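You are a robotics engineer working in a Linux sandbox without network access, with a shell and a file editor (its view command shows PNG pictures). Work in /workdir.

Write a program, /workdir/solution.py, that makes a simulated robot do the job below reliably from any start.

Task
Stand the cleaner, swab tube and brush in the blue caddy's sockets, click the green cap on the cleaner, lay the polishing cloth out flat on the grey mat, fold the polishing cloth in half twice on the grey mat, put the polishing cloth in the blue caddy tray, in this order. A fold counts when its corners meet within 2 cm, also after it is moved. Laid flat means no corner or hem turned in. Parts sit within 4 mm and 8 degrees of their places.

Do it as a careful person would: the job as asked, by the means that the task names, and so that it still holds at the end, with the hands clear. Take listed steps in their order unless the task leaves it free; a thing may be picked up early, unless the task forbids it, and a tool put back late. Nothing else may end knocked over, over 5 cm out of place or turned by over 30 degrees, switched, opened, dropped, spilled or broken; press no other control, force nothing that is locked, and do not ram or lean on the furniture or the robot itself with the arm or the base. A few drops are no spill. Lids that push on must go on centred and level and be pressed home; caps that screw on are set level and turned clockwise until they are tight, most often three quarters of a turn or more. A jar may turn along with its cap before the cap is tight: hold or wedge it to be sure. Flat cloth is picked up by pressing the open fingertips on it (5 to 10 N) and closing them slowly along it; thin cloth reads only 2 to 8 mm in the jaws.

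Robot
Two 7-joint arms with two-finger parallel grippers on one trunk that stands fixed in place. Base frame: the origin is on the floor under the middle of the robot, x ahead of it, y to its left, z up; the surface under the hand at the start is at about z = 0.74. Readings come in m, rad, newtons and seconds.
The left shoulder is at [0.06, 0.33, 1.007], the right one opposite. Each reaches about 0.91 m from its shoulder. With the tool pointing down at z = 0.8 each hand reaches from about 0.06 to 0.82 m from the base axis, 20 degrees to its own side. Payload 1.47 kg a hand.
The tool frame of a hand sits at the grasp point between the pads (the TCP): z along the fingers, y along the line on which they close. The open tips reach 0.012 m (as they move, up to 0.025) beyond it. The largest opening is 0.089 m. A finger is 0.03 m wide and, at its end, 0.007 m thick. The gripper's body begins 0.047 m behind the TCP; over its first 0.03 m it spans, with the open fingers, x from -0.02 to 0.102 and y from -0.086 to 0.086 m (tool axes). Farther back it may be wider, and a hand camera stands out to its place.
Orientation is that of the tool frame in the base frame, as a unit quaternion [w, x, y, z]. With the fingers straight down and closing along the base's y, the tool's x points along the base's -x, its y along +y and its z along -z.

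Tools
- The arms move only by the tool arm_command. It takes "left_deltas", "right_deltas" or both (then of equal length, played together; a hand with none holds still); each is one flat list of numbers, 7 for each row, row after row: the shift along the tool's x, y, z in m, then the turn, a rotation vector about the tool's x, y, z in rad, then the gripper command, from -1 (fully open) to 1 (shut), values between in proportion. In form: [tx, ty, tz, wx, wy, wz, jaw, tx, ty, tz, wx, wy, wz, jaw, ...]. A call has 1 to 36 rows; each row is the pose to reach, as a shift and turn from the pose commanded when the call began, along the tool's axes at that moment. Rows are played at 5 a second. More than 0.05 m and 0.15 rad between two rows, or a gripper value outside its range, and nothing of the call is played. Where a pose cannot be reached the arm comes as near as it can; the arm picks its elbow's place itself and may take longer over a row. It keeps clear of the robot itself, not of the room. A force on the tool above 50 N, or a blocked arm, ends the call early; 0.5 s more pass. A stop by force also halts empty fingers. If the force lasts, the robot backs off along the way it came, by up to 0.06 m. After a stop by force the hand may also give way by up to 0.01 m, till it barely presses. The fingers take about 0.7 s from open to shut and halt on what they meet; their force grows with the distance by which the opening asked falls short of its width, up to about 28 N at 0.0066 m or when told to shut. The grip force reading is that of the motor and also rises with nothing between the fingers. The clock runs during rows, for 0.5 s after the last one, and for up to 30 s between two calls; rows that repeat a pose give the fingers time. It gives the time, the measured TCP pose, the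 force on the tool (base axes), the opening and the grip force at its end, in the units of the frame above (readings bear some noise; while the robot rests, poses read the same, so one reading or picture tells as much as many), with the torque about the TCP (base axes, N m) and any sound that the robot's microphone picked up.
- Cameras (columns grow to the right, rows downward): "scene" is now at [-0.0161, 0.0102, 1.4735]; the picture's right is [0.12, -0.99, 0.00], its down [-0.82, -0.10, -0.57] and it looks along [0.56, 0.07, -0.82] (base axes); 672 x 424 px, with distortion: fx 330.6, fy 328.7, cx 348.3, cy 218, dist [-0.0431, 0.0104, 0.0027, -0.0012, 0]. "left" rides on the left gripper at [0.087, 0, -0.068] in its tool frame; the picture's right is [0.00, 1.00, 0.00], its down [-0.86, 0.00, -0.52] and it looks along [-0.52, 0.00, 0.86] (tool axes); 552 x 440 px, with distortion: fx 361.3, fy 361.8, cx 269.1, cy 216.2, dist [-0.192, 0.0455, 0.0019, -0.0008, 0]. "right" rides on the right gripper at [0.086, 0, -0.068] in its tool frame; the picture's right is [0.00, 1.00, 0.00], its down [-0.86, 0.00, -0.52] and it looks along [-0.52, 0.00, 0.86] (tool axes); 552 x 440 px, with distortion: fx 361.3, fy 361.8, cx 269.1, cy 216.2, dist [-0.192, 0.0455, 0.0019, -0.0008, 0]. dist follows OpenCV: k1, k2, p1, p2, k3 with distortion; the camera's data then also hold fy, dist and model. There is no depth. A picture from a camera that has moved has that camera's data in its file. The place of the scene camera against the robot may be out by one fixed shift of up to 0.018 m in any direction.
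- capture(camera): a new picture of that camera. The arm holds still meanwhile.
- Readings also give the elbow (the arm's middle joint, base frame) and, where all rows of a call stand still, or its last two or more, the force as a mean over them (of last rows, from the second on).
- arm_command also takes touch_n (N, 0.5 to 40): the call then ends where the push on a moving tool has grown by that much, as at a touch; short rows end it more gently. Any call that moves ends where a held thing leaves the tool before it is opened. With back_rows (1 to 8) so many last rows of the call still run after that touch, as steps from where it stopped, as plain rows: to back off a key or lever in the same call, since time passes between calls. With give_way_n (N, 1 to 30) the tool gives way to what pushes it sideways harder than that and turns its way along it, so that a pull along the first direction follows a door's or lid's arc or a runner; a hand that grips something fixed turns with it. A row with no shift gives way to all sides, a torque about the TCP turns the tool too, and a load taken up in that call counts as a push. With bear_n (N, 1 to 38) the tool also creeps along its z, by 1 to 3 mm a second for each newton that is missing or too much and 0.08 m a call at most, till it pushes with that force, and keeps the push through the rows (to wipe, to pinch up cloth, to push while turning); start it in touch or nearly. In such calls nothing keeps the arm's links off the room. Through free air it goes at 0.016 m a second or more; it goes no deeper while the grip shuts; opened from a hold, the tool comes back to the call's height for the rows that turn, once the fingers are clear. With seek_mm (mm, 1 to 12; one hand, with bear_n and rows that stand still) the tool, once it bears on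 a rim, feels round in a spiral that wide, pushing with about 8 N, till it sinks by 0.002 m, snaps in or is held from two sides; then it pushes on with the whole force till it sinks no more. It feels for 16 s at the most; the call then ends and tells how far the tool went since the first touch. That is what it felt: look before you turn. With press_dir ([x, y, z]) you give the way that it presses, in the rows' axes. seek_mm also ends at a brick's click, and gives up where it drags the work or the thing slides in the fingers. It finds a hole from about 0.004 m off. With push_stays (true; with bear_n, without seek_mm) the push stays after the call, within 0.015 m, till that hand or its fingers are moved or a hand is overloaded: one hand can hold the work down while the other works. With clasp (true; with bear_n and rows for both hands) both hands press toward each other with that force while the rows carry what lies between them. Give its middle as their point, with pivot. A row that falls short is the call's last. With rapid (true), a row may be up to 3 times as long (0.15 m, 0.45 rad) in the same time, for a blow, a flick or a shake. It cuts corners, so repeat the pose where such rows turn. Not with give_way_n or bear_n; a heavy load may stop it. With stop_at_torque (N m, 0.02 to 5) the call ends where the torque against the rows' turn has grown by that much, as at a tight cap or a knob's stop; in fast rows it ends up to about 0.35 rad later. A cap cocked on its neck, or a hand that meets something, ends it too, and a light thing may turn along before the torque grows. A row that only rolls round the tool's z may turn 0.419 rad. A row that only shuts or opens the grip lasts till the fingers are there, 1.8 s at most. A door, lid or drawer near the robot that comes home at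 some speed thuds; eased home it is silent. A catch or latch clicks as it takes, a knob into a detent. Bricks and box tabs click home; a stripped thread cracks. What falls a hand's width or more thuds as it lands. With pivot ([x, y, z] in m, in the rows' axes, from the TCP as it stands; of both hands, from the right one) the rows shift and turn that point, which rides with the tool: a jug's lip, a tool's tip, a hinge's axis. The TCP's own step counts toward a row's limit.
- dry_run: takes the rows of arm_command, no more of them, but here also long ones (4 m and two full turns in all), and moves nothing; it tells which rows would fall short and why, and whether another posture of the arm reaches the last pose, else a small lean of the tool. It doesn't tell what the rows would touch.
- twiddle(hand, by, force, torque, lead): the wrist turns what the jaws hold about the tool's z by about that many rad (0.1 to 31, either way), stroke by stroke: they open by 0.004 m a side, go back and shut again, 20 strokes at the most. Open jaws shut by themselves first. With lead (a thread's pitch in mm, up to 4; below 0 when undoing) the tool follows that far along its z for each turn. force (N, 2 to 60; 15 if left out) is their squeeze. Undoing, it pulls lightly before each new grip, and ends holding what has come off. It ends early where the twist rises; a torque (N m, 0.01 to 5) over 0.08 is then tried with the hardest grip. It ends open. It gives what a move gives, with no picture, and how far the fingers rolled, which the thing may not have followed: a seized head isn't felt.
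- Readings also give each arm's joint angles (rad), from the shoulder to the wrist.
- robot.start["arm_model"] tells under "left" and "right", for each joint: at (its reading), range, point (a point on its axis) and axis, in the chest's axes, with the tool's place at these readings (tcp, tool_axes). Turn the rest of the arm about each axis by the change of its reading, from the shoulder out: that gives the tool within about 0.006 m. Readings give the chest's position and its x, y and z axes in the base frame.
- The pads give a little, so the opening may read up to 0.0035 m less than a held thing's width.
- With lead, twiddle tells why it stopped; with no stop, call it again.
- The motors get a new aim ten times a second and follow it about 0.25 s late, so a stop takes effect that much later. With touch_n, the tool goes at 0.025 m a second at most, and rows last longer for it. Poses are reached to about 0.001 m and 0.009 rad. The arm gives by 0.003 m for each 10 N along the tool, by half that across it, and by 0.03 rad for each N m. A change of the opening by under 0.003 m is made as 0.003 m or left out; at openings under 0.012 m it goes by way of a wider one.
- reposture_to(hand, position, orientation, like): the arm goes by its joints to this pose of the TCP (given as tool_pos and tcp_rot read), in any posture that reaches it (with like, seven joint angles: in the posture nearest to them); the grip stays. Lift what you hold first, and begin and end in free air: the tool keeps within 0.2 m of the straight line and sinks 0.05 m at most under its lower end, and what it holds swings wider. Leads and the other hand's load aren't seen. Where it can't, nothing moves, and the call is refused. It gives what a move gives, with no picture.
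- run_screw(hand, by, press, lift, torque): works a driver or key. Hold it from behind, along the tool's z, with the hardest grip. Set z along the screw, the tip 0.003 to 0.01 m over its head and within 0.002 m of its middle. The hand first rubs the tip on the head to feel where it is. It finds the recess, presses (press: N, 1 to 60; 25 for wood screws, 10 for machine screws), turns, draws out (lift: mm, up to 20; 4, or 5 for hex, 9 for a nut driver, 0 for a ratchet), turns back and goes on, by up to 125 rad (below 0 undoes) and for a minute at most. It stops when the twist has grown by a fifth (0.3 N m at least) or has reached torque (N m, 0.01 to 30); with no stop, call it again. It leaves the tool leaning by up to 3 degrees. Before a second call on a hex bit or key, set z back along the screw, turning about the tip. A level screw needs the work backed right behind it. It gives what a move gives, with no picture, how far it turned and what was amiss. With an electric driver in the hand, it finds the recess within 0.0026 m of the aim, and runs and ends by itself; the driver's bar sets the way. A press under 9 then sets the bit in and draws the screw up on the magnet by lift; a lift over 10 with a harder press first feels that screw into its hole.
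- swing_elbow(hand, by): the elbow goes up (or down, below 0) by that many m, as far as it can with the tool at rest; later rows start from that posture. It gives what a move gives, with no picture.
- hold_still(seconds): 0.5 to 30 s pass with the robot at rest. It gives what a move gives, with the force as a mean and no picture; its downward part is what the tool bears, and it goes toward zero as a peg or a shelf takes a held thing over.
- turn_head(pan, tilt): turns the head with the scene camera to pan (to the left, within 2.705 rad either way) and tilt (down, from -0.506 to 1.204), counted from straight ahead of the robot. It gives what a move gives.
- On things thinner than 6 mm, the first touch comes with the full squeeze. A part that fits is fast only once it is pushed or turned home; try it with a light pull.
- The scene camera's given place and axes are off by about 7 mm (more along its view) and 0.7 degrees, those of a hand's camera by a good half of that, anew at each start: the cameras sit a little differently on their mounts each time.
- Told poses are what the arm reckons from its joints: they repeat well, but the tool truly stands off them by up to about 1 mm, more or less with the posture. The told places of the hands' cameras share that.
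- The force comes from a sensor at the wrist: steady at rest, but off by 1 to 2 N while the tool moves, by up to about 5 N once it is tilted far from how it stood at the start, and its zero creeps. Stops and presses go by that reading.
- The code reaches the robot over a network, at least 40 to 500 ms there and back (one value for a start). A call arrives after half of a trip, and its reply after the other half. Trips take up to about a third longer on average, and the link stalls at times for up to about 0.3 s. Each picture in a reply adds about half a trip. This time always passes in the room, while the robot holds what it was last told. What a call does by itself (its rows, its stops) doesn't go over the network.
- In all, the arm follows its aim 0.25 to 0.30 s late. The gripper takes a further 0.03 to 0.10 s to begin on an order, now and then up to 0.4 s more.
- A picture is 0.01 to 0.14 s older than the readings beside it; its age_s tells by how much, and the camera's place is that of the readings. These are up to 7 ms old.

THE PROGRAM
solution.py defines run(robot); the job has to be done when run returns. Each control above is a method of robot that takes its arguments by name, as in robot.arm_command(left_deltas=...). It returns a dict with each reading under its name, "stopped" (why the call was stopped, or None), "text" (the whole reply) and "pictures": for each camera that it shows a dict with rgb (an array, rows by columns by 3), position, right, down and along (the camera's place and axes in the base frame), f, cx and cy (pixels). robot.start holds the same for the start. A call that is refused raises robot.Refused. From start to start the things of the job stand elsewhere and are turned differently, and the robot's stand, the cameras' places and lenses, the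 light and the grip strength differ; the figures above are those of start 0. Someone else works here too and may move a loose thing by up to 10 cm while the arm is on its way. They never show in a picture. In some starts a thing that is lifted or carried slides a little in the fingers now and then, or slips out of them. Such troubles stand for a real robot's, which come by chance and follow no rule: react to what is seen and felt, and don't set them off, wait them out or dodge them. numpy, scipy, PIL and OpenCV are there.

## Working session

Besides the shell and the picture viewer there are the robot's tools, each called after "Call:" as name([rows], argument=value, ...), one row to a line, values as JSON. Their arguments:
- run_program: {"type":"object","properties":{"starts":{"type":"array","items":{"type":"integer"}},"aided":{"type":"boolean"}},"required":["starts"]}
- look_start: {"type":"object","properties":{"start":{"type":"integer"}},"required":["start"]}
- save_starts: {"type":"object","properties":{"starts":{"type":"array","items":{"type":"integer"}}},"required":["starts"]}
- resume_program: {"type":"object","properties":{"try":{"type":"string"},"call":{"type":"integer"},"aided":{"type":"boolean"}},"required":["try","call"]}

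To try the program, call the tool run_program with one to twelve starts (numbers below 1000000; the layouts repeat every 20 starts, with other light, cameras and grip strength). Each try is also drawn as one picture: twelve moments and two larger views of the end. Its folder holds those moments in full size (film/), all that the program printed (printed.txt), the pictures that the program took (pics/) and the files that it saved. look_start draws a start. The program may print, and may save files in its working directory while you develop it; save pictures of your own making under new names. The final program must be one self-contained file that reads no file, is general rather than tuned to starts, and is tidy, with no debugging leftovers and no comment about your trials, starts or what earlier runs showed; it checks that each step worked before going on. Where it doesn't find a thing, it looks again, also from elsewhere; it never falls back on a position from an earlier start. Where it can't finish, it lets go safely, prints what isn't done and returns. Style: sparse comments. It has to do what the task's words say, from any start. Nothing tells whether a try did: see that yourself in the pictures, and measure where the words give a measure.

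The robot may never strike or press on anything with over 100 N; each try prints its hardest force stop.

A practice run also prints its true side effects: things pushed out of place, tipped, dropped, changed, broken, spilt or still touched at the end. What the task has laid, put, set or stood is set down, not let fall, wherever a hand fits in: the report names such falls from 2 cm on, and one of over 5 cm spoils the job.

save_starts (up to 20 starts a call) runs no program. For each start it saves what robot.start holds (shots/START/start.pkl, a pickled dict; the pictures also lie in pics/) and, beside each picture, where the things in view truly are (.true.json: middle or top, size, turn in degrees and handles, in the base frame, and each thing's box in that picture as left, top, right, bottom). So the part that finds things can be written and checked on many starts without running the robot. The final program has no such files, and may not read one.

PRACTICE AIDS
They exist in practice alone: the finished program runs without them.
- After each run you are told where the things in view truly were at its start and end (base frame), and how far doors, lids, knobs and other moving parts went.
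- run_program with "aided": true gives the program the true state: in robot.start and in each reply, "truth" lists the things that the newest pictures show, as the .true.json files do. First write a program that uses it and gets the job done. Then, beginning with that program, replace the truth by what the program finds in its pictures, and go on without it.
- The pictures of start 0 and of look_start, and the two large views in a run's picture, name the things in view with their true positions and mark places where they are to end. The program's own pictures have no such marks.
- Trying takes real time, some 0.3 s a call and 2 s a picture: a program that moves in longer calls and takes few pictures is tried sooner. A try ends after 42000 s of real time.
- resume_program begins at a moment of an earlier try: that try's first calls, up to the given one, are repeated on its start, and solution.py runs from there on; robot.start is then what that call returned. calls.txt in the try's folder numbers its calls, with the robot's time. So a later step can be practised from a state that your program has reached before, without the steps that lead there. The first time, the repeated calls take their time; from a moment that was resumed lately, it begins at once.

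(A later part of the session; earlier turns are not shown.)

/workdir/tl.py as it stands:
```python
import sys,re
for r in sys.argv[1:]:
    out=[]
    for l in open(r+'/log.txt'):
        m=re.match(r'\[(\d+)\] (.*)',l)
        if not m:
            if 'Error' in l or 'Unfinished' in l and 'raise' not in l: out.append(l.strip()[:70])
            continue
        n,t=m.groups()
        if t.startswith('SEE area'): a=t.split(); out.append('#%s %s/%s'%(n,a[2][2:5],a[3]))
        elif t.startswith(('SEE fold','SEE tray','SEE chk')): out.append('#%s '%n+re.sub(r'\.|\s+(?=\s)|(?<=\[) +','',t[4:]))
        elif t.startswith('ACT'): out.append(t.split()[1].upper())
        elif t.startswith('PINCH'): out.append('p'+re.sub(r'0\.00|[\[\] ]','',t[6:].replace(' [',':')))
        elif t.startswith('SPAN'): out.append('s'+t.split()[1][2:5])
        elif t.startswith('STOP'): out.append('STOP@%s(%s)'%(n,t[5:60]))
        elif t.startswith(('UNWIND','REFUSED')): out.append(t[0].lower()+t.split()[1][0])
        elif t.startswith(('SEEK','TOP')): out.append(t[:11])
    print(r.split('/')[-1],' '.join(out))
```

Call:
run_program(starts=[1,2,3,5,9,12,13,14,16,18,19,0], aided=true)

```text
start 1: the program ran to its end; ended at 604 s after 218 calls; force stops 0; side effects: none; picture: runs/022_start1/film.png
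truly, at the start (base frame, m): screen cleaner middle [0.389, -0.086, 0.791], turned -120.0 degrees; swab tube middle [0.371, -0.373, 0.779], turned -76.0 degrees; dust brush middle [0.379, -0.426, 0.79], turned -94.0 degrees; cleaner cap middle [0.375, -0.236, 0.754], turned -48.0 degrees; polishing cloth middle [0.466, 0.209, 0.756], its own corners [[0.438, 0.166, 0.741], [0.502, 0.13, 0.755], [0.538, 0.319, 0.741], [0.4, 0.211, 0.743]], 27% lying open; grey mat top [0.52, -0.01, 0.74], turned -90.0 degrees; blue caddy tray top [0.525, -0.315, 0.744], turned -90.0 degrees; cleaning caddy middle [0.553, -0.315, 0.756], turned -90.0 degrees; dead battery middle [0.416, 0.388, 0.742], turned -90.0 degrees; smartphone cover middle [0.435, 0.47, 0.744], turned -90.0 degrees
truly, at the end (base frame, m): screen cleaner middle [0.651, -0.245, 0.795], turned -124.0 degrees; swab tube middle [0.648, -0.313, 0.783], turned 91.0 degrees; dust brush middle [0.645, -0.377, 0.794], turned -93.0 degrees; cleaner cap middle [0.651, -0.245, 0.837], turned -52.0 degrees; polishing cloth middle [0.508, -0.303, 0.748], its own corners [[0.441, -0.23, 0.751], [0.44, -0.234, 0.75], [0.432, -0.244, 0.759], [0.441, -0.23, 0.753]], 26% lying open; grey mat top [0.52, -0.01, 0.74], turned -90.0 degrees; blue caddy tray top [0.52, -0.305, 0.744], turned -92.0 degrees; dead battery middle [0.416, 0.388, 0.742], turned -90.0 degrees; smartphone cover middle [0.435, 0.47, 0.744], turned -90.0 degrees; coil plate middle [0.555, 0.47, 0.743], turned -90.0 degrees; cleaning caddy middle [0.548, -0.306, 0.756], turned -92.0 degrees; connector bracket middle [0.625, 0.47, 0.742], turned -90.0 degrees; bench supply middle [0.546, -0.58, 0.81], turned -90.0 degrees; new battery middle [0.426, 0.725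, 0.754], turned -90.0 degrees

start 2: the program ran to its end; ended at 765 s after 266 calls; force stops 0; side effects: none; picture: runs/022_start2/film.png
truly, at the start (base frame, m): screen cleaner middle [0.334, -0.077, 0.791], turned -174.0 degrees; swab tube middle [0.319, 0.025, 0.779], turned 59.0 degrees; dust brush middle [0.353, -0.272, 0.79], turned -119.0 degrees; cleaner cap middle [0.386, -0.149, 0.754], turned 160.0 degrees; polishing cloth middle [0.481, 0.357, 0.756], its own corners [[0.452, 0.328, 0.741], [0.505, 0.28, 0.752], [0.574, 0.447, 0.741], [0.433, 0.388, 0.741]], 25% lying open; grey mat top [0.52, 0.14, 0.74], turned -90.0 degrees; blue caddy tray top [0.525, -0.165, 0.744], turned -90.0 degrees; cleaning caddy middle [0.553, -0.165, 0.756], turned -90.0 degrees; bench supply middle [0.546, -0.43, 0.81], turned -90.0 degrees; dead battery middle [0.416, 0.538, 0.742], turned -90.0 degrees; red test lead middle [0.38, -0.466, 0.743]
truly, at the end (base frame, m): screen cleaner middle [0.653, -0.098, 0.795], turned -166.0 degrees; swab tube middle [0.652, -0.168, 0.783], turned 40.0 degrees; dust brush middle [0.652, -0.231, 0.794], turned -122.0 degrees; cleaner cap middle [0.653, -0.099, 0.838], turned 151.0 degrees; polishing cloth middle [0.577, 0.181, 0.746], its own corners [[0.577, -0.01, 0.757], [0.433, 0.237, 0.741], [0.656, 0.319, 0.744], [0.499, 0.14, 0.745]], 50% lying open; grey mat top [0.52, 0.14, 0.74], turned -90.0 degrees; blue caddy tray top [0.525, -0.164, 0.744], turned -90.0 degrees; bench supply middle [0.546, -0.43, 0.81], turned -90.0 degrees; cleaning caddy middle [0.553, -0.165, 0.756], turned -90.0 degrees; red test lead middle [0.38, -0.466, 0.743]; black test lead middle [0.275, -0.466,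 0.743]

start 3: the program ran to its end; ended at 814 s after 276 calls; force stops 2, the hardest at 52 N; side effects: pressed on window with the arm or base; picture: runs/022_start3/film.png
truly, at the start (base frame, m): screen cleaner middle [0.314, -0.329, 0.791], turned 24.0 degrees; swab tube middle [0.331, -0.442, 0.779], turned 94.0 degrees; dust brush middle [0.327, -0.396, 0.79], turned -88.0 degrees; polishing cloth middle [0.501, 0.234, 0.756], its own corners [[0.453, 0.215, 0.741], [0.491, 0.149, 0.754], [0.616, 0.293, 0.741], [0.463, 0.289, 0.741]], 26% lying open; grey mat top [0.47, -0.01, 0.74], turned -90.0 degrees; blue caddy tray top [0.475, -0.315, 0.744], turned -90.0 degrees; cleaning caddy middle [0.503, -0.315, 0.756], turned -90.0 degrees; bench supply middle [0.496, -0.58, 0.81], turned -90.0 degrees; red test lead middle [0.33, -0.616, 0.743]
truly, at the end (base frame, m): screen cleaner middle [0.597, -0.245, 0.795], turned -47.0 degrees; swab tube middle [0.6, -0.313, 0.783], turned 65.0 degrees; dust brush middle [0.602, -0.376, 0.794], turned -63.0 degrees; cleaner cap middle [0.597, -0.245, 0.837], turned 166.0 degrees; polishing cloth middle [0.469, -0.006, 0.742], its own corners [[0.533, -0.152, 0.745], [0.337, -0.148, 0.741], [0.335, 0.144, 0.741], [0.532, 0.136, 0.743]], 83% lying open; grey mat top [0.47, -0.01, 0.74], turned -90.0 degrees; blue caddy tray top [0.472, -0.315, 0.744], turned -88.0 degrees; bench supply middle [0.496, -0.58, 0.81], turned -90.0 degrees; cleaning caddy middle [0.5, -0.314, 0.756], turned -88.0 degrees; red test lead middle [0.33, -0.616, 0.743]; black test lead middle [0.225, -0.616, 0.743]; bench meter middle [0.5, -0.75, 0.79], turned -90.0 degrees

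start 5: the program ran to its end; ended at 924 s after 340 calls; force stops 0; side effects: none; picture: runs/022_start5/film.png
truly, at the start (base frame, m): screen cleaner middle [0.325, -0.28, 0.791], turned -158.0 degrees; swab tube middle [0.302, -0.218, 0.779], turned -124.0 degrees; dust brush middle [0.33, -0.348, 0.79], turned -97.0 degrees; cleaner cap middle [0.314, -0.416, 0.754], turned 96.0 degrees; polishing cloth middle [0.446, 0.241, 0.756], its own corners [[0.394, 0.224, 0.741], [0.415, 0.157, 0.748], [0.576, 0.285, 0.741], [0.393, 0.288, 0.741]], 29% lying open; grey mat top [0.47, -0.01, 0.74], turned -90.0 degrees; blue caddy tray top [0.475, -0.315, 0.744], turned -90.0 degrees; cleaning caddy middle [0.503, -0.315, 0.756], turned -90.0 degrees; bench supply middle [0.496, -0.58, 0.81], turned -90.0 degrees; red test lead middle [0.33, -0.616, 0.743]
truly, at the end (base frame, m): screen cleaner middle [0.603, -0.248, 0.795], turned -110.0 degrees; swab tube middle [0.604, -0.317, 0.783], turned -122.0 degrees; dust brush middle [0.604, -0.38, 0.794], turned -118.0 degrees; cleaner cap middle [0.603, -0.248, 0.837], turned 108.0 degrees; polishing cloth middle [0.466, -0.015, 0.743], its own corners [[0.331, -0.163, 0.741], [0.528, -0.16, 0.743], [0.536, 0.132, 0.747], [0.334, 0.133, 0.741]], 82% lying open; grey mat top [0.47, -0.01, 0.74], turned -90.0 degrees; blue caddy tray top [0.476, -0.315, 0.744], turned -90.0 degrees; bench supply middle [0.496, -0.58, 0.81], turned -90.0 degrees; cleaning caddy middle [0.504, -0.315, 0.756], turned -90.0 degrees; red test lead middle [0.33, -0.616, 0.743]; black test lead middle [0.225, -0.616, 0.743]; bench meter middle [0.5, -0.75, 0.79], turned -90.0 degrees

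start 9: the program ran to its end; ended at 824 s after 269 calls; force stops 1, the hardest at 62 N; side effects: none; picture: runs/022_start9/film.png
truly, at the start (base frame, m): screen cleaner middle [0.386, -0.17, 0.791], turned -119.0 degrees; swab tube middle [0.34, -0.36, 0.779], turned 8.0 degrees; dust brush middle [0.347, -0.302, 0.79], turned -75.0 degrees; cleaner cap middle [0.37, -0.23, 0.754], turned 20.0 degrees; polishing cloth middle [0.462, 0.274, 0.757], its own corners [[0.43, 0.241, 0.741], [0.48, 0.194, 0.757], [0.569, 0.355, 0.741], [0.412, 0.306, 0.744]], 26% lying open; grey mat top [0.52, 0.04, 0.74], turned -90.0 degrees; blue caddy tray top [0.525, -0.265, 0.744], turned -90.0 degrees; cleaning caddy middle [0.553, -0.265, 0.756], turned -90.0 degrees; bench supply middle [0.546, -0.53, 0.81], turned -90.0 degrees; dead battery middle [0.416, 0.438, 0.742], turned -90.0 degrees; red test lead middle [0.38, -0.566, 0.743]
truly, at the end (base frame, m): screen cleaner middle [0.579, -0.287, 0.795], turned 145.0 degrees; swab tube middle [0.547, -0.348, 0.783], turned -23.0 degrees; dust brush middle [0.518, -0.404, 0.794], turned -93.0 degrees; cleaner cap middle [0.579, -0.287, 0.837], turned -3.0 degrees; polishing cloth middle [0.748, 0.007, 0.743], its own corners [[0.625, -0.158, 0.741], [0.6, 0.136, 0.746], [0.814, 0.161, 0.754], [0.846, -0.115, 0.749]], 85% lying open; grey mat top [0.52, 0.04, 0.74], turned -90.0 degrees; blue caddy tray top [0.435, -0.287, 0.744], turned -117.0 degrees; cleaning caddy middle [0.46, -0.3, 0.756], turned -117.0 degrees; bench supply middle [0.546, -0.53, 0.81], turned -90.0 degrees; red test lead middle [0.38, -0.566, 0.743]; black test lead middle [0.275, -0.566, 0.743]

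start 12: the program ran to its end; ended at 711 s after 244 calls; force stops 0; side effects: none; picture: runs/022_start12/film.png
truly, at the start (base frame, m): screen cleaner middle [0.412, -0.252, 0.791], turned -108.0 degrees; swab tube middle [0.41, -0.394, 0.779], turned -85.0 degrees; dust brush middle [0.439, -0.466, 0.79], turned -92.0 degrees; cleaner cap middle [0.419, -0.32, 0.754], turned -71.0 degrees; polishing cloth middle [0.569, 0.145, 0.756], its own corners [[0.523, 0.128, 0.741], [0.561, 0.062, 0.753], [0.688, 0.193, 0.741], [0.523, 0.198, 0.741]], 28% lying open; grey mat top [0.57, -0.06, 0.74], turned -90.0 degrees; blue caddy tray top [0.575, -0.365, 0.744], turned -90.0 degrees; cleaning caddy middle [0.603, -0.365, 0.756], turned -90.0 degrees; bench supply middle [0.596, -0.63, 0.81], turned -90.0 degrees; red test lead middle [0.43, -0.666, 0.743]; dead battery middle [0.466, 0.338, 0.742], turned -90.0 degrees; black test lead middle [0.325, -0.666, 0.743]; bench meter middle [0.6, -0.8, 0.79], turned -90.0 degrees; smartphone cover middle [0.485, 0.42, 0.744], turned -90.0 degrees
truly, at the end (base frame, m): screen cleaner middle [0.698, -0.289, 0.795], turned 172.0 degrees; swab tube middle [0.701, -0.358, 0.783], turned -79.0 degrees; dust brush middle [0.703, -0.42, 0.794], turned -94.0 degrees; cleaner cap middle [0.698, -0.289, 0.837], turned -73.0 degrees; polishing cloth middle [0.57, -0.063, 0.743], its own corners [[0.634, 0.085, 0.743], [0.63, -0.204, 0.743], [0.438, -0.209, 0.751], [0.435, 0.082, 0.746]], 81% lying open; grey mat top [0.57, -0.06, 0.74], turned -90.0 degrees; blue caddy tray top [0.573, -0.36, 0.744], turned -88.0 degrees; bench supply middle [0.596, -0.63, 0.81], turned -90.0 degrees; black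 test lead middle [0.325, -0.666, 0.743]; red test lead middle [0.43, -0.666, 0.743]; cleaning caddy middle [0.601, -0.359, 0.756], turned -88.0 degrees

start 13: the program ran to its end; ended at 856 s after 310 calls; force stops 0; side effects: none; picture: runs/022_start13/film.png
truly, at the start (base frame, m): screen cleaner middle [0.357, -0.076, 0.791], turned -83.0 degrees; swab tube middle [0.359, -0.183, 0.779], turned -101.0 degrees; dust brush middle [0.357, -0.243, 0.79], turned -53.0 degrees; cleaner cap middle [0.387, -0.132, 0.754], turned -86.0 degrees; polishing cloth middle [0.511, 0.389, 0.757], its own corners [[0.469, 0.345, 0.741], [0.538, 0.306, 0.756], [0.598, 0.487, 0.741], [0.444, 0.405, 0.755]], 30% lying open; grey mat top [0.52, 0.14, 0.74], turned -90.0 degrees; blue caddy tray top [0.525, -0.165, 0.744], turned -90.0 degrees; cleaning caddy middle [0.553, -0.165, 0.756], turned -90.0 degrees; bench supply middle [0.546, -0.43, 0.81], turned -90.0 degrees; red test lead middle [0.38, -0.466, 0.743]; dead battery middle [0.416, 0.538, 0.742], turned -90.0 degrees; black test lead middle [0.275, -0.466, 0.743]
truly, at the end (base frame, m): screen cleaner middle [0.653, -0.101, 0.795], turned 163.0 degrees; swab tube middle [0.652, -0.171, 0.783], turned 79.0 degrees; dust brush middle [0.65, -0.234, 0.794], turned -54.0 degrees; cleaner cap middle [0.653, -0.102, 0.838], turned 27.0 degrees; polishing cloth middle [0.507, -0.16, 0.749], its own corners [[0.434, -0.097, 0.747], [0.44, -0.098, 0.759], [0.444, -0.082, 0.755], [0.445, -0.082, 0.753]], 26% lying open; grey mat top [0.52, 0.14, 0.74], turned -90.0 degrees; blue caddy tray top [0.524, -0.165, 0.744], turned -91.0 degrees; dead battery middle [0.416, 0.538, 0.742],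 turned -90.0 degrees; smartphone cover middle [0.435, 0.62, 0.744], turned -90.0 degrees; coil plate middle [0.555, 0.62, 0.743], turned -90.0 degrees; cleaning caddy middle [0.552, -0.165, 0.756], turned -91.0 degrees; connector bracket middle [0.625, 0.62, 0.742], turned -90.0 degrees; bench supply middle [0.546, -0.43, 0.81], turned -90.0 degrees; new battery middle [0.426, 0.875, 0.754], turned -90.0 degrees

start 14: the program ran to its end; ended at 713 s after 258 calls; force stops 0; side effects: none; picture: runs/022_start14/film.png
truly, at the start (base frame, m): screen cleaner middle [0.404, -0.188, 0.791], turned 57.0 degrees; swab tube middle [0.403, -0.3, 0.779], turned 142.0 degrees; dust brush middle [0.419, -0.243, 0.79], turned -64.0 degrees; cleaner cap middle [0.38, -0.392, 0.754], turned -8.0 degrees; polishing cloth middle [0.618, 0.264, 0.757], its own corners [[0.553, 0.256, 0.741], [0.587, 0.181, 0.747], [0.701, 0.295, 0.741], [0.577, 0.323, 0.741]], 25% lying open; grey mat top [0.57, 0.04, 0.74], turned -90.0 degrees; blue caddy tray top [0.575, -0.265, 0.744], turned -90.0 degrees; cleaning caddy middle [0.603, -0.265, 0.756], turned -90.0 degrees; bench supply middle [0.596, -0.53, 0.81], turned -90.0 degrees; red test lead middle [0.43, -0.566, 0.743]; black test lead middle [0.325, -0.566, 0.743]; dead battery middle [0.466, 0.438, 0.742], turned -90.0 degrees
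truly, at the end (base frame, m): screen cleaner middle [0.703, -0.198, 0.795], turned -44.0 degrees; swab tube middle [0.704, -0.267, 0.783], turned 133.0 degrees; dust brush middle [0.704, -0.33, 0.794], turned -64.0 degrees; cleaner cap middle [0.703, -0.199, 0.838], turned -21.0 degrees; polishing cloth middle [0.562, -0.258, 0.749], its own corners [[0.487, -0.194, 0.747], [0.509, -0.175, 0.746], [0.502, -0.177, 0.745], [0.49, -0.196, 0.749]], 27% lying open; grey mat top [0.57, 0.04, 0.74], turned -90.0 degrees; blue caddy tray top [0.576, -0.265, 0.744], turned -90.0 degrees; dead battery middle [0.466, 0.438, 0.742], turned -90.0 degrees; smartphone cover middle [0.485, 0.52, 0.744], turned -90.0 degrees; cleaning caddy middle [0.604, -0.265, 0.756], turned -90.0 degrees; coil plate middle [0.605, 0.52, 0.743], turned -90.0 degrees; bench supply middle [0.596, -0.53, 0.81], turned -90.0 degrees; connector bracket middle [0.675, 0.52, 0.742], turned -90.0 degrees

start 16: the program ran to its end; ended at 717 s after 242 calls; force stops 0; side effects: none; picture: runs/022_start16/film.png
truly, at the start (base frame, m): screen cleaner middle [0.325, -0.229, 0.791], turned -148.0 degrees; swab tube middle [0.385, -0.298, 0.779], turned -95.0 degrees; dust brush middle [0.368, -0.363, 0.79], turned -102.0 degrees; cleaner cap middle [0.32, -0.323, 0.754], turned -164.0 degrees; polishing cloth middle [0.554, 0.275, 0.757], its own corners [[0.495, 0.247, 0.741], [0.53, 0.18, 0.749], [0.641, 0.332, 0.741], [0.504, 0.343, 0.765]], 32% lying open; grey mat top [0.52, 0.04, 0.74], turned -90.0 degrees; blue caddy tray top [0.525, -0.265, 0.744], turned -90.0 degrees; cleaning caddy middle [0.553, -0.265, 0.756], turned -90.0 degrees; bench supply middle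 [0.546, -0.53, 0.81], turned -90.0 degrees; red test lead middle [0.38, -0.566, 0.743]
truly, at the end (base frame, m): screen cleaner middle [0.652, -0.2, 0.795], turned -150.0 degrees; swab tube middle [0.652, -0.269, 0.783], turned 124.0 degrees; dust brush middle [0.652, -0.331, 0.794], turned -152.0 degrees; cleaner cap middle [0.652, -0.2, 0.837], turned -142.0 degrees; polishing cloth middle [0.53, 0.015, 0.744], its own corners [[0.582, 0.153, 0.743], [0.594, -0.095, 0.741], [0.407, -0.067, 0.741], [0.388, 0.134, 0.745]], 67% lying open; grey mat top [0.52, 0.04, 0.74], turned -90.0 degrees; blue caddy tray top [0.524, -0.265, 0.744], turned -90.0 degrees; bench supply middle [0.546, -0.53, 0.81], turned -90.0 degrees; cleaning caddy middle [0.552, -0.265, 0.756], turned -90.0 degrees; red test lead middle [0.38, -0.566, 0.743]; black test lead middle [0.275, -0.566, 0.743]

start 18: the program ran to its end; ended at 610 s after 222 calls; force stops 0; side effects: none; picture: runs/022_start18/film.png
truly, at the start (base frame, m): screen cleaner middle [0.438, -0.236, 0.791], turned 112.0 degrees; swab tube middle [0.461, -0.131, 0.779], turned 27.0 degrees; dust brush middle [0.444, -0.293, 0.79], turned -79.0 degrees; cleaner cap middle [0.457, -0.349, 0.754], turned -131.0 degrees; polishing cloth middle [0.703, 0.346, 0.756], its own corners [[0.658, 0.314, 0.741], [0.714, 0.262, 0.747], [0.808, 0.425, 0.741], [0.655, 0.374, 0.741]], 27% lying open; grey mat top [0.62, 0.09, 0.74], turned -90.0 degrees; blue caddy tray top [0.625, -0.215, 0.744], turned -90.0 degrees; cleaning caddy middle [0.653, -0.215, 0.756], turned -90.0 degrees; bench supply middle [0.646, -0.48, 0.81], turned -90.0 degrees; black test lead middle [0.375, -0.516, 0.743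]
truly, at the end (base frame, m): screen cleaner middle [0.75, -0.145, 0.795], turned 12.0 degrees; swab tube middle [0.751, -0.215, 0.783], turned 25.0 degrees; dust brush middle [0.752, -0.277, 0.794], turned 99.0 degrees; cleaner cap middle [0.75, -0.145, 0.837], turned -129.0 degrees; polishing cloth middle [0.632, -0.15, 0.758], its own corners [[0.611, -0.101, 0.741], [0.579, -0.032, 0.746], [0.568, -0.155, 0.746], [0.719, -0.131, 0.773]], 36% lying open; grey mat top [0.62, 0.09, 0.74], turned -90.0 degrees; blue caddy tray top [0.623, -0.213, 0.744], turned -89.0 degrees; dead battery middle [0.516, 0.488, 0.742], turned -90.0 degrees; smartphone cover middle [0.535, 0.57, 0.744], turned -90.0 degrees; cleaning caddy middle [0.651, -0.213, 0.756], turned -89.0 degrees; coil plate middle [0.655, 0.57, 0.743], turned -90.0 degrees; bench supply middle [0.646, -0.48, 0.81], turned -90.0 degrees

start 19: the program ran to its end; ended at 731 s after 254 calls; force stops 0; side effects: none; picture: runs/022_start19/film.png
truly, at the start (base frame, m): screen cleaner middle [0.417, -0.118, 0.791], turned 22.0 degrees; swab tube middle [0.368, 0.069, 0.779], turned -60.0 degrees; dust brush middle [0.444, -0.301, 0.79], turned -62.0 degrees; cleaner cap middle [0.359, -0.153, 0.754], turned -97.0 degrees; polishing cloth middle [0.552, 0.302, 0.756], its own corners [[0.516, 0.27, 0.741], [0.572, 0.221, 0.753], [0.653, 0.388, 0.741], [0.495, 0.334, 0.741]], 25% lying open; grey mat top [0.57, 0.09, 0.74], turned -90.0 degrees; blue caddy tray top [0.575, -0.215, 0.744], turned -90.0 degrees; dead battery middle [0.466, 0.488, 0.742], turned -90.0 degrees; cleaning caddy middle [0.603, -0.215, 0.756], turned -90.0 degrees; smartphone cover middle [0.485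, 0.57, 0.744], turned -90.0 degrees; coil plate middle [0.605, 0.57, 0.743], turned -90.0 degrees; bench supply middle [0.596, -0.48, 0.81], turned -90.0 degrees
truly, at the end (base frame, m): screen cleaner middle [0.703, -0.149, 0.795], turned 11.0 degrees; swab tube middle [0.704, -0.217, 0.783], turned -78.0 degrees; dust brush middle [0.703, -0.28, 0.794], turned -65.0 degrees; cleaner cap middle [0.703, -0.149, 0.837], turned -115.0 degrees; polishing cloth middle [0.616, 0.125, 0.744], its own corners [[0.57, 0.287, 0.741], [0.571, 0.267, 0.75], [0.55, -0.022, 0.748], [0.516, 0.0, 0.741]], 52% lying open; grey mat top [0.57, 0.09, 0.74], turned -90.0 degrees; blue caddy tray top [0.576, -0.214, 0.744], turned -90.0 degrees; bench supply middle [0.596, -0.48, 0.81], turned -90.0 degrees; black test lead middle [0.325, -0.516, 0.743]; red test lead middle [0.43, -0.516, 0.743]; cleaning caddy middle [0.604, -0.214, 0.756], turned -90.0 degrees

start 0: the program ran to its end; ended at 853 s after 291 calls; force stops 0; side effects: none; picture: runs/022_start0/film.png
truly, at the start (base frame, m): screen cleaner middle [0.37, -0.151, 0.791], turned -142.0 degrees; swab tube middle [0.369, -0.209, 0.779], turned -95.0 degrees; dust brush middle [0.379, -0.258, 0.79], turned -109.0 degrees; cleaner cap middle [0.378, -0.349, 0.754], turned -97.0 degrees; polishing cloth middle [0.536, 0.263, 0.756], its own corners [[0.495, 0.224, 0.741], [0.555, 0.179, 0.755], [0.592, 0.328, 0.743], [0.468, 0.287, 0.741]], 27% lying open; grey mat top [0.52, 0.04, 0.74], turned -90.0 degrees; blue caddy tray top [0.525, -0.265, 0.744], turned -90.0 degrees; cleaning caddy middle [0.553, -0.265, 0.756], turned -90.0 degrees; bench supply middle [0.546, -0.53, 0.81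], turned -90.0 degrees
truly, at the end (base frame, m): screen cleaner middle [0.652, -0.202, 0.795], turned 107.0 degrees; swab tube middle [0.652, -0.272, 0.783], turned 79.0 degrees; dust brush middle [0.653, -0.334, 0.794], turned -124.0 degrees; cleaner cap middle [0.652, -0.202, 0.837], turned -105.0 degrees; polishing cloth middle [0.543, 0.081, 0.744], its own corners [[0.44, -0.082, 0.747], [0.404, 0.206, 0.741], [0.596, 0.16, 0.747], [0.536, -0.004, 0.742]], 66% lying open; grey mat top [0.52, 0.04, 0.74], turned -90.0 degrees; blue caddy tray top [0.524, -0.269, 0.744], turned -90.0 degrees; bench supply middle [0.546, -0.53, 0.81], turned -90.0 degrees; cleaning caddy middle [0.552, -0.269, 0.756], turned -90.0 degrees; red test lead middle [0.38, -0.566, 0.743]; black test lead middle [0.275, -0.566, 0.743]
```

```bash
cd /workdir; python tl.py runs/022_* | sed -E 's/ (ur|ul)//g; s/SEEK [^ ]* (\[-? )?//g; s/^022_start//; s/ p0:/ /g'; grep -h "LOW" runs/022_start{2,5}/log.txt | sed -E 's/np.float64|dict_values|[0-9]{6,}//g' | head -8
```

```text
0 #125 023/0.27 OPEN 32 29 s212 #142 037/0.43 OPEN 24 24 s223 #161 060/0.69 HEMC 24,24 s248 #171 071/0.82 WIPE 32,16 #180 071/0.82 WIPE #188 076/0.88 SMOOTH STOP@191(too close) #193 079/0.92 HEMC 24,24 s251 #203 072/0.83 WIPE 32,19 #212 075/0.87 SMOOTH STOP@215(too close) #217 078/0.9 HEMC 24,24 s249 #227 072/0.82 WIPE 32,16 #238 058/0.66 OPEN 19 24 s282 #255 055/0.64 HEMC 24,24 s255 #265 070/0.81 WIPE 32,24 #274 058/0.68 OPEN 24 19 s220 #291 056/0.66 <run_path>.Unfinished: the cloth is not laid flat
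1 #111 023/0.27 OPEN 24 19 s245 #130 045/0.52 OPEN 24 29 s276 #147 053/0.62 HEMF 17,19 s247 #157 083/0.96 WIPE #163 086/0.98 AGAINE 24,24 s254 #175 073/0.85 WIPE #181 087/0.99 SHIFT STOP@181(too close) #183 087/0.99 24,24 s248 #195 fold1 00439 05 [294 9 286 6] [295 285] z [1 2 7 1] [294 139 294 146] 43 #201 chkS 025 [7 18 19 10] [14 19] z [5 8 17 7] 004 00048 #205 chkA 025 [5 9 14 11] [15 10] z [5 4 13 7] 004 00043 #210 fold2 00232 028 [4 10 14 11] [15 10] z [5 4 13 7] [146 147 149 146] p53 #218 tray 026 [2 4 16 18] [18 5] z [11 10 19 13]
12 #108 023/0.28 OPEN 23 p1:23 s215 #131 039/0.47 HEMC 37,23 s192 #141 039/0.46 OPEN 21 p1:23 s246 #160 042/0.5 OPEN 28 0.0 #177 028/0.35 OPEN 0.0108 32 s260 #194 058/0.68 HEMC 23,23 s255 #204 072/0.82 WIPE p1:32,32 #215 059/0.68 OPEN 23 32 s225 #232 060/0.7 HEMC 23,23 s257 #244 071/0.81 <run_path>.Unfinished: the cloth is not laid flat
13 TOP 0.00139 #118 025/0.3 OPEN 23 59 s214 #135 054/0.63 HEMF p1:26,4 s209 #147 071/0.82 WIPE #153 079/0.91 SMOOTH STOP@156(too close) #160 083/0.97 WIPE #166 084/0.98 HEMF 23,23 s237 #176 066/0.76 WIPE #184 077/0.89 WIPE #192 085/0.98 SHIFT STOP@192(too close) #196 085/0.98 SHIFT STOP@196(too close) #200 085/0.98 SHIFT STOP@200(too close) #204 085/0.98 SMOOTH STOP@207(too close) #209 086/0.97 HEMF 23,23 s240 #219 072/0.83 WIPE #225 085/0.98 SHIFT STOP@225(too close) #227 085/0.98 AGAINE 23,23 s249 #237 073/0.85 WIPE #249 078/0.9 WIPE #257 077/0.89 HEME 23,23 s253 #267 070/0.8 WIPE #273 085/0.97 23,23 s249 #285 fold1 00442 051 [ 2 293 4 291] [293 291] z [2 8 6 1] [291 141 296 143] 36 #291 chkS 025 [35 24 15 4] [33 18] z [4 15 7 4] 006 00036 #295 chkA 024 [22 13 15 4] [22 17] z [2 13 10 6] 006 00036 #300 fold2 00232 026 [22 13 14 4] [22 16] z [2 13 10 6] [161 146 148 128] p33 #310 tray 026 [20 13 17 2] [20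 18] z [7 19 15 13]
14 TOP 0.00140 #112 021/0.25 OPEN 35 24 s216 #129 048/0.56 HEME 24,24 s221 #139 076/0.88 WIPE #147 086/0.99 SHIFT #152 086/0.98 AGAINC 24,24 s252 #162 072/0.82 WIPE 0.0,16 #168 070/0.81 WIPE 0.0,32 #174 069/0.79 HEMC 24,24 s253 #184 073/0.84 WIPE 32,0.0 #192 071/0.82 WIPE 32,19 #201 076/0.88 SMOOTH STOP@204(too close) #206 079/0.91 HEMC 24,29 s253 #216 072/0.82 WIPE 16,19 #223 086/0.99 24,24 s244 #235 fold1 00441 051 [294 4 292 5] [295 291] z [2 1 1 3] [291 141 297 143] 35 #242 chkA 024 [10 34 3 23] [32 25] z [3 1 2 4] 006 00048 #245 chkS 024 [14 41 6 22] [35 28] z [5 1 1 4] 006 00045 #250 fold2 00234 027 [13 41 6 23] [35 29] z [5 1 1 4] [148 142 148 142] p32 #258 tray 027 [4 29 7 23] [23 28] z [7 6 5 9]
16 #108 027/0.32 OPEN 27 23 s261 #127 054/0.63 HEMC 23,27 s255 #137 073/0.86 WIPE 2,0.0 #143 072/0.84 WIPE 2,23 #152 075/0.86 HEMC 23,23 s248 #162 073/0.83 WIPE 23,23 #173 062/0.72 OPEN 16 23 s210 #190 044/0.52 OPEN 23 0.0 #205 027/0.32 OPEN 16 31 s263 #222 056/0.65 HEMC 2,39 s237 #232 061/0.7 HEMC 27,74 s212 #242 058/0.67 <run_path>.Unfinished: the cloth is not laid flat
18 #115 024/0.27 OPEN 24 24 s272 #132 051/0.61 HEMF 24,2 s251 #142 083/0.95 SMOOTH STOP@145(too close) #149 085/0.96 HEMF p1:2,24 s261 #161 077/0.88 WIPE #167 087/0.99 AGAINE 24,24 s254 #177 073/0.85 WIPE #183 086/0.98 SHIFT STOP@183(too close) #185 086/0.98 24,16 s247 #197 fold1 00437 05 [291 5 293 3] [293 291] z [8 9 3 1] [295 140 297 141] 2 #204 chkA 029 [95 61 14 154] [74 142] z [1 5 1 13] 004 0002 #207 chkS 031 [183 140 17 217] [149 200] z [1 6 1 1] 004 0002 #212 fold2 00276 032 [183 141 17 220] [149 203] z [1 6 1 1] [141 261 38 217] p12 #222 tray 036 [117 76 123 155] [69 174] z [1 6 6 33]
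19 #114 022/0.25 OPEN 22 p1:22 s233 #133 042/0.5 HEME STOP@133(too close) #135 042/0.5 HEME STOP@135(too close) #137 042/0.5 OPEN 22 19 s252 #156 053/0.61 HEME 22,22 s172 #166 055/0.63 OPEN 22 19 s270 #183 034/0.4 OPEN p1:33 19 s221 #204 034/0.4 HEME 3,3 s282 #216 034/0.4 OPEN 22 22 s259 #237 038/0.45 OPEN 11 15 s269 #254 045/0.52 <run_path>.Unfinished: the cloth is not laid flat
2 TOP 0.00150 #114 021/0.25 OPEN 24 p1:19 s245 #135 056/0.65 HEME 24,24 s255 #145 073/0.85 WIPE #151 086/0.99 SHIFT STOP@151(too close) #153 086/0.99 AGAINC 24,24 s251 #163 073/0.84 WIPE 4,4 #172 070/0.81 WIPE 24,24 #181 059/0.68 HEMC 24,24 s251 #191 072/0.83 WIPE p1:32,32 #202 069/0.8 WIPE 32,32 #211 061/0.7 OPEN 16 12 s268 #234 028/0.33 OPEN 48 0.0 #249 027/0.33 OPEN 43 19 s265 #266 043/0.5 <run_path>.Unfinished: the cloth is not laid flat
3 TOP 0.00099 #115 022/0.26 OPEN 24 19 s238 #132 047/0.56 HEMC 24,24 s243 #144 074/0.85 WIPE 17,31 #153 075/0.86 WIPE #161 074/0.86 HEMC STOP@162(stopped in row 14 (right hand): the force on the tool p) #164 074/0.86 HEMC STOP@165(stopped in row 19 (right hand): the arm was blocked (ha) #167 074/0.86 OPEN 29 31 s270 #186 054/0.62 HEMC 19,24 s235 #196 062/0.71 HEMC 24,24 s245 #206 072/0.84 WIPE 19,19 #217 070/0.82 WIPE p2:19,41 #232 072/0.83 HEMC p2:24,0.0 #242 073/0.84 HEMC 24,24 s259 #252 072/0.82 WIPE 0.0,17 #258 073/0.84 WIPE 0.0,19 #264 072/0.83 HEMC 24,24 s252 #276 073/0.83 <run_path>.Unfinished: the cloth is not laid flat
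5 #110 024/0.29 OPEN 23 99 s264 #129 055/0.66 HEMF 23,23 s253 #139 082/0.95 SMOOTH STOP@142(too close) #146 084/0.98 HEMF 23,23 s246 #156 084/0.98 SMOOTH STOP@162(too close) #164 084/0.98 HEMF 27,23 s248 #174 082/0.95 SMOOTH STOP@180(too close) #182 083/0.95 HEMF 23,23 s249 #192 083/0.96 SMOOTH STOP@198(too close) #200 083/0.96 HEMF 23,23 s246 #210 082/0.95 WIPE #221 080/0.94 SMOOTH STOP@224(too close) #226 084/0.97 HEMF 19,23 s246 #236 065/0.77 WIPE #242 072/0.84 WIPE #248 079/0.93 SMOOTH STOP@251(too close) #255 082/0.94 HEMF 23,23 s251 #265 070/0.82 WIPE #271 083/0.96 SMOOTH STOP@276(too close) #280 083/0.97 HEMF 23,23 s250 #290 071/0.84 WIPE #296 080/0.94 SMOOTH STOP@301(too close) #303 082/0.96 HEMF 23,23 s247 #315 070/0.83 WIPE #323 083/0.97 SMOOTH STOP@328(too close) #330 083/0.97 HEMF 27,23 s251 #340 071/0.82 <run_path>.Unfinished: the cloth is not laid flat
9 #108 022/0.26 OPEN 23 STOP@112(fell short) STOP@114(fell short) 23 s241 #130 046/0.54 HEME STOP@130(too close) #132 046/0.54 HEME STOP@132(too close) #134 046/0.54 OPEN 23 23 s241 #151 060/0.7 HEME 23,23 s246 #161 073/0.84 WIPE #167 087/1.0 SHIFT STOP@167(too close) #169 087/1.0 AGAINC 23,23 s257 #181 071/0.81 WIPE 32,23 #192 069/0.78 WIPE 44,21 #201 076/0.87 HEMC 23,23 s250 #211 073/0.84 WIPE 21,32 #220 072/0.83 WIPE 17,32 #229 072/0.82 HEMC STOP@230(stopped in row 22 (right hand): the force on the tool p) #232 071/0.82 HEMC p2:0.0,21 #244 069/0.79 OPEN 0.0 #250 073/0.84 WIPE 32,21 #259 074/0.84 WIPE p2:0.0,0.0 #269 074/0.85 <run_path>.Unfinished: the cloth is not laid flat
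[147] LOW ([(0.), (0.)])
[215] LOW ([(0.)])
[238] LOW ([(0.), (0.)])
[244] LOW ([(0.), (0.)])
[267] LOW ([(0.), (0.)])
[292] LOW ([(0.), (0.)])
[319] LOW ([(0.), (0.)])
```

```bash
cd /workdir && ls && ls src exp && wc -l src/*.py
```

```text
__pycache__
build.sh
exp
mk.sh
pics
runs
shots
solution.py
src
start0
tc.py
ti.py
tl.py
tmp
tools_k.py
tools_m.py
tools_s.py
tools_v.py
tv.py
exp:
base0.py
e1.py
e10.py
e11.py
e12.py
e13.py
e14.py
e15.py
e16.py
e17.py
e18.py
e19.py
e2.py
e20.py
e3.py
e4.py
e5.py
e6.py
e7.py
e8.py
e9.py
e_cloth_v1.py
items.py
lib1.py
lib2.py
old_cloth.py
res.py

src:
a_core.py
b_mat.py
c_caddy.py
c_cloth_see.py
c_items_see.py
d_bench.py
d_items.py
e_cloth.py
z_dev.py
  241 src/a_core.py
  110 src/b_mat.py
   71 src/c_caddy.py
   98 src/c_cloth_see.py
  132 src/c_items_see.py
  117 src/d_bench.py
  209 src/d_items.py
  432 src/e_cloth.py
   42 src/z_dev.py
 1452 total
```

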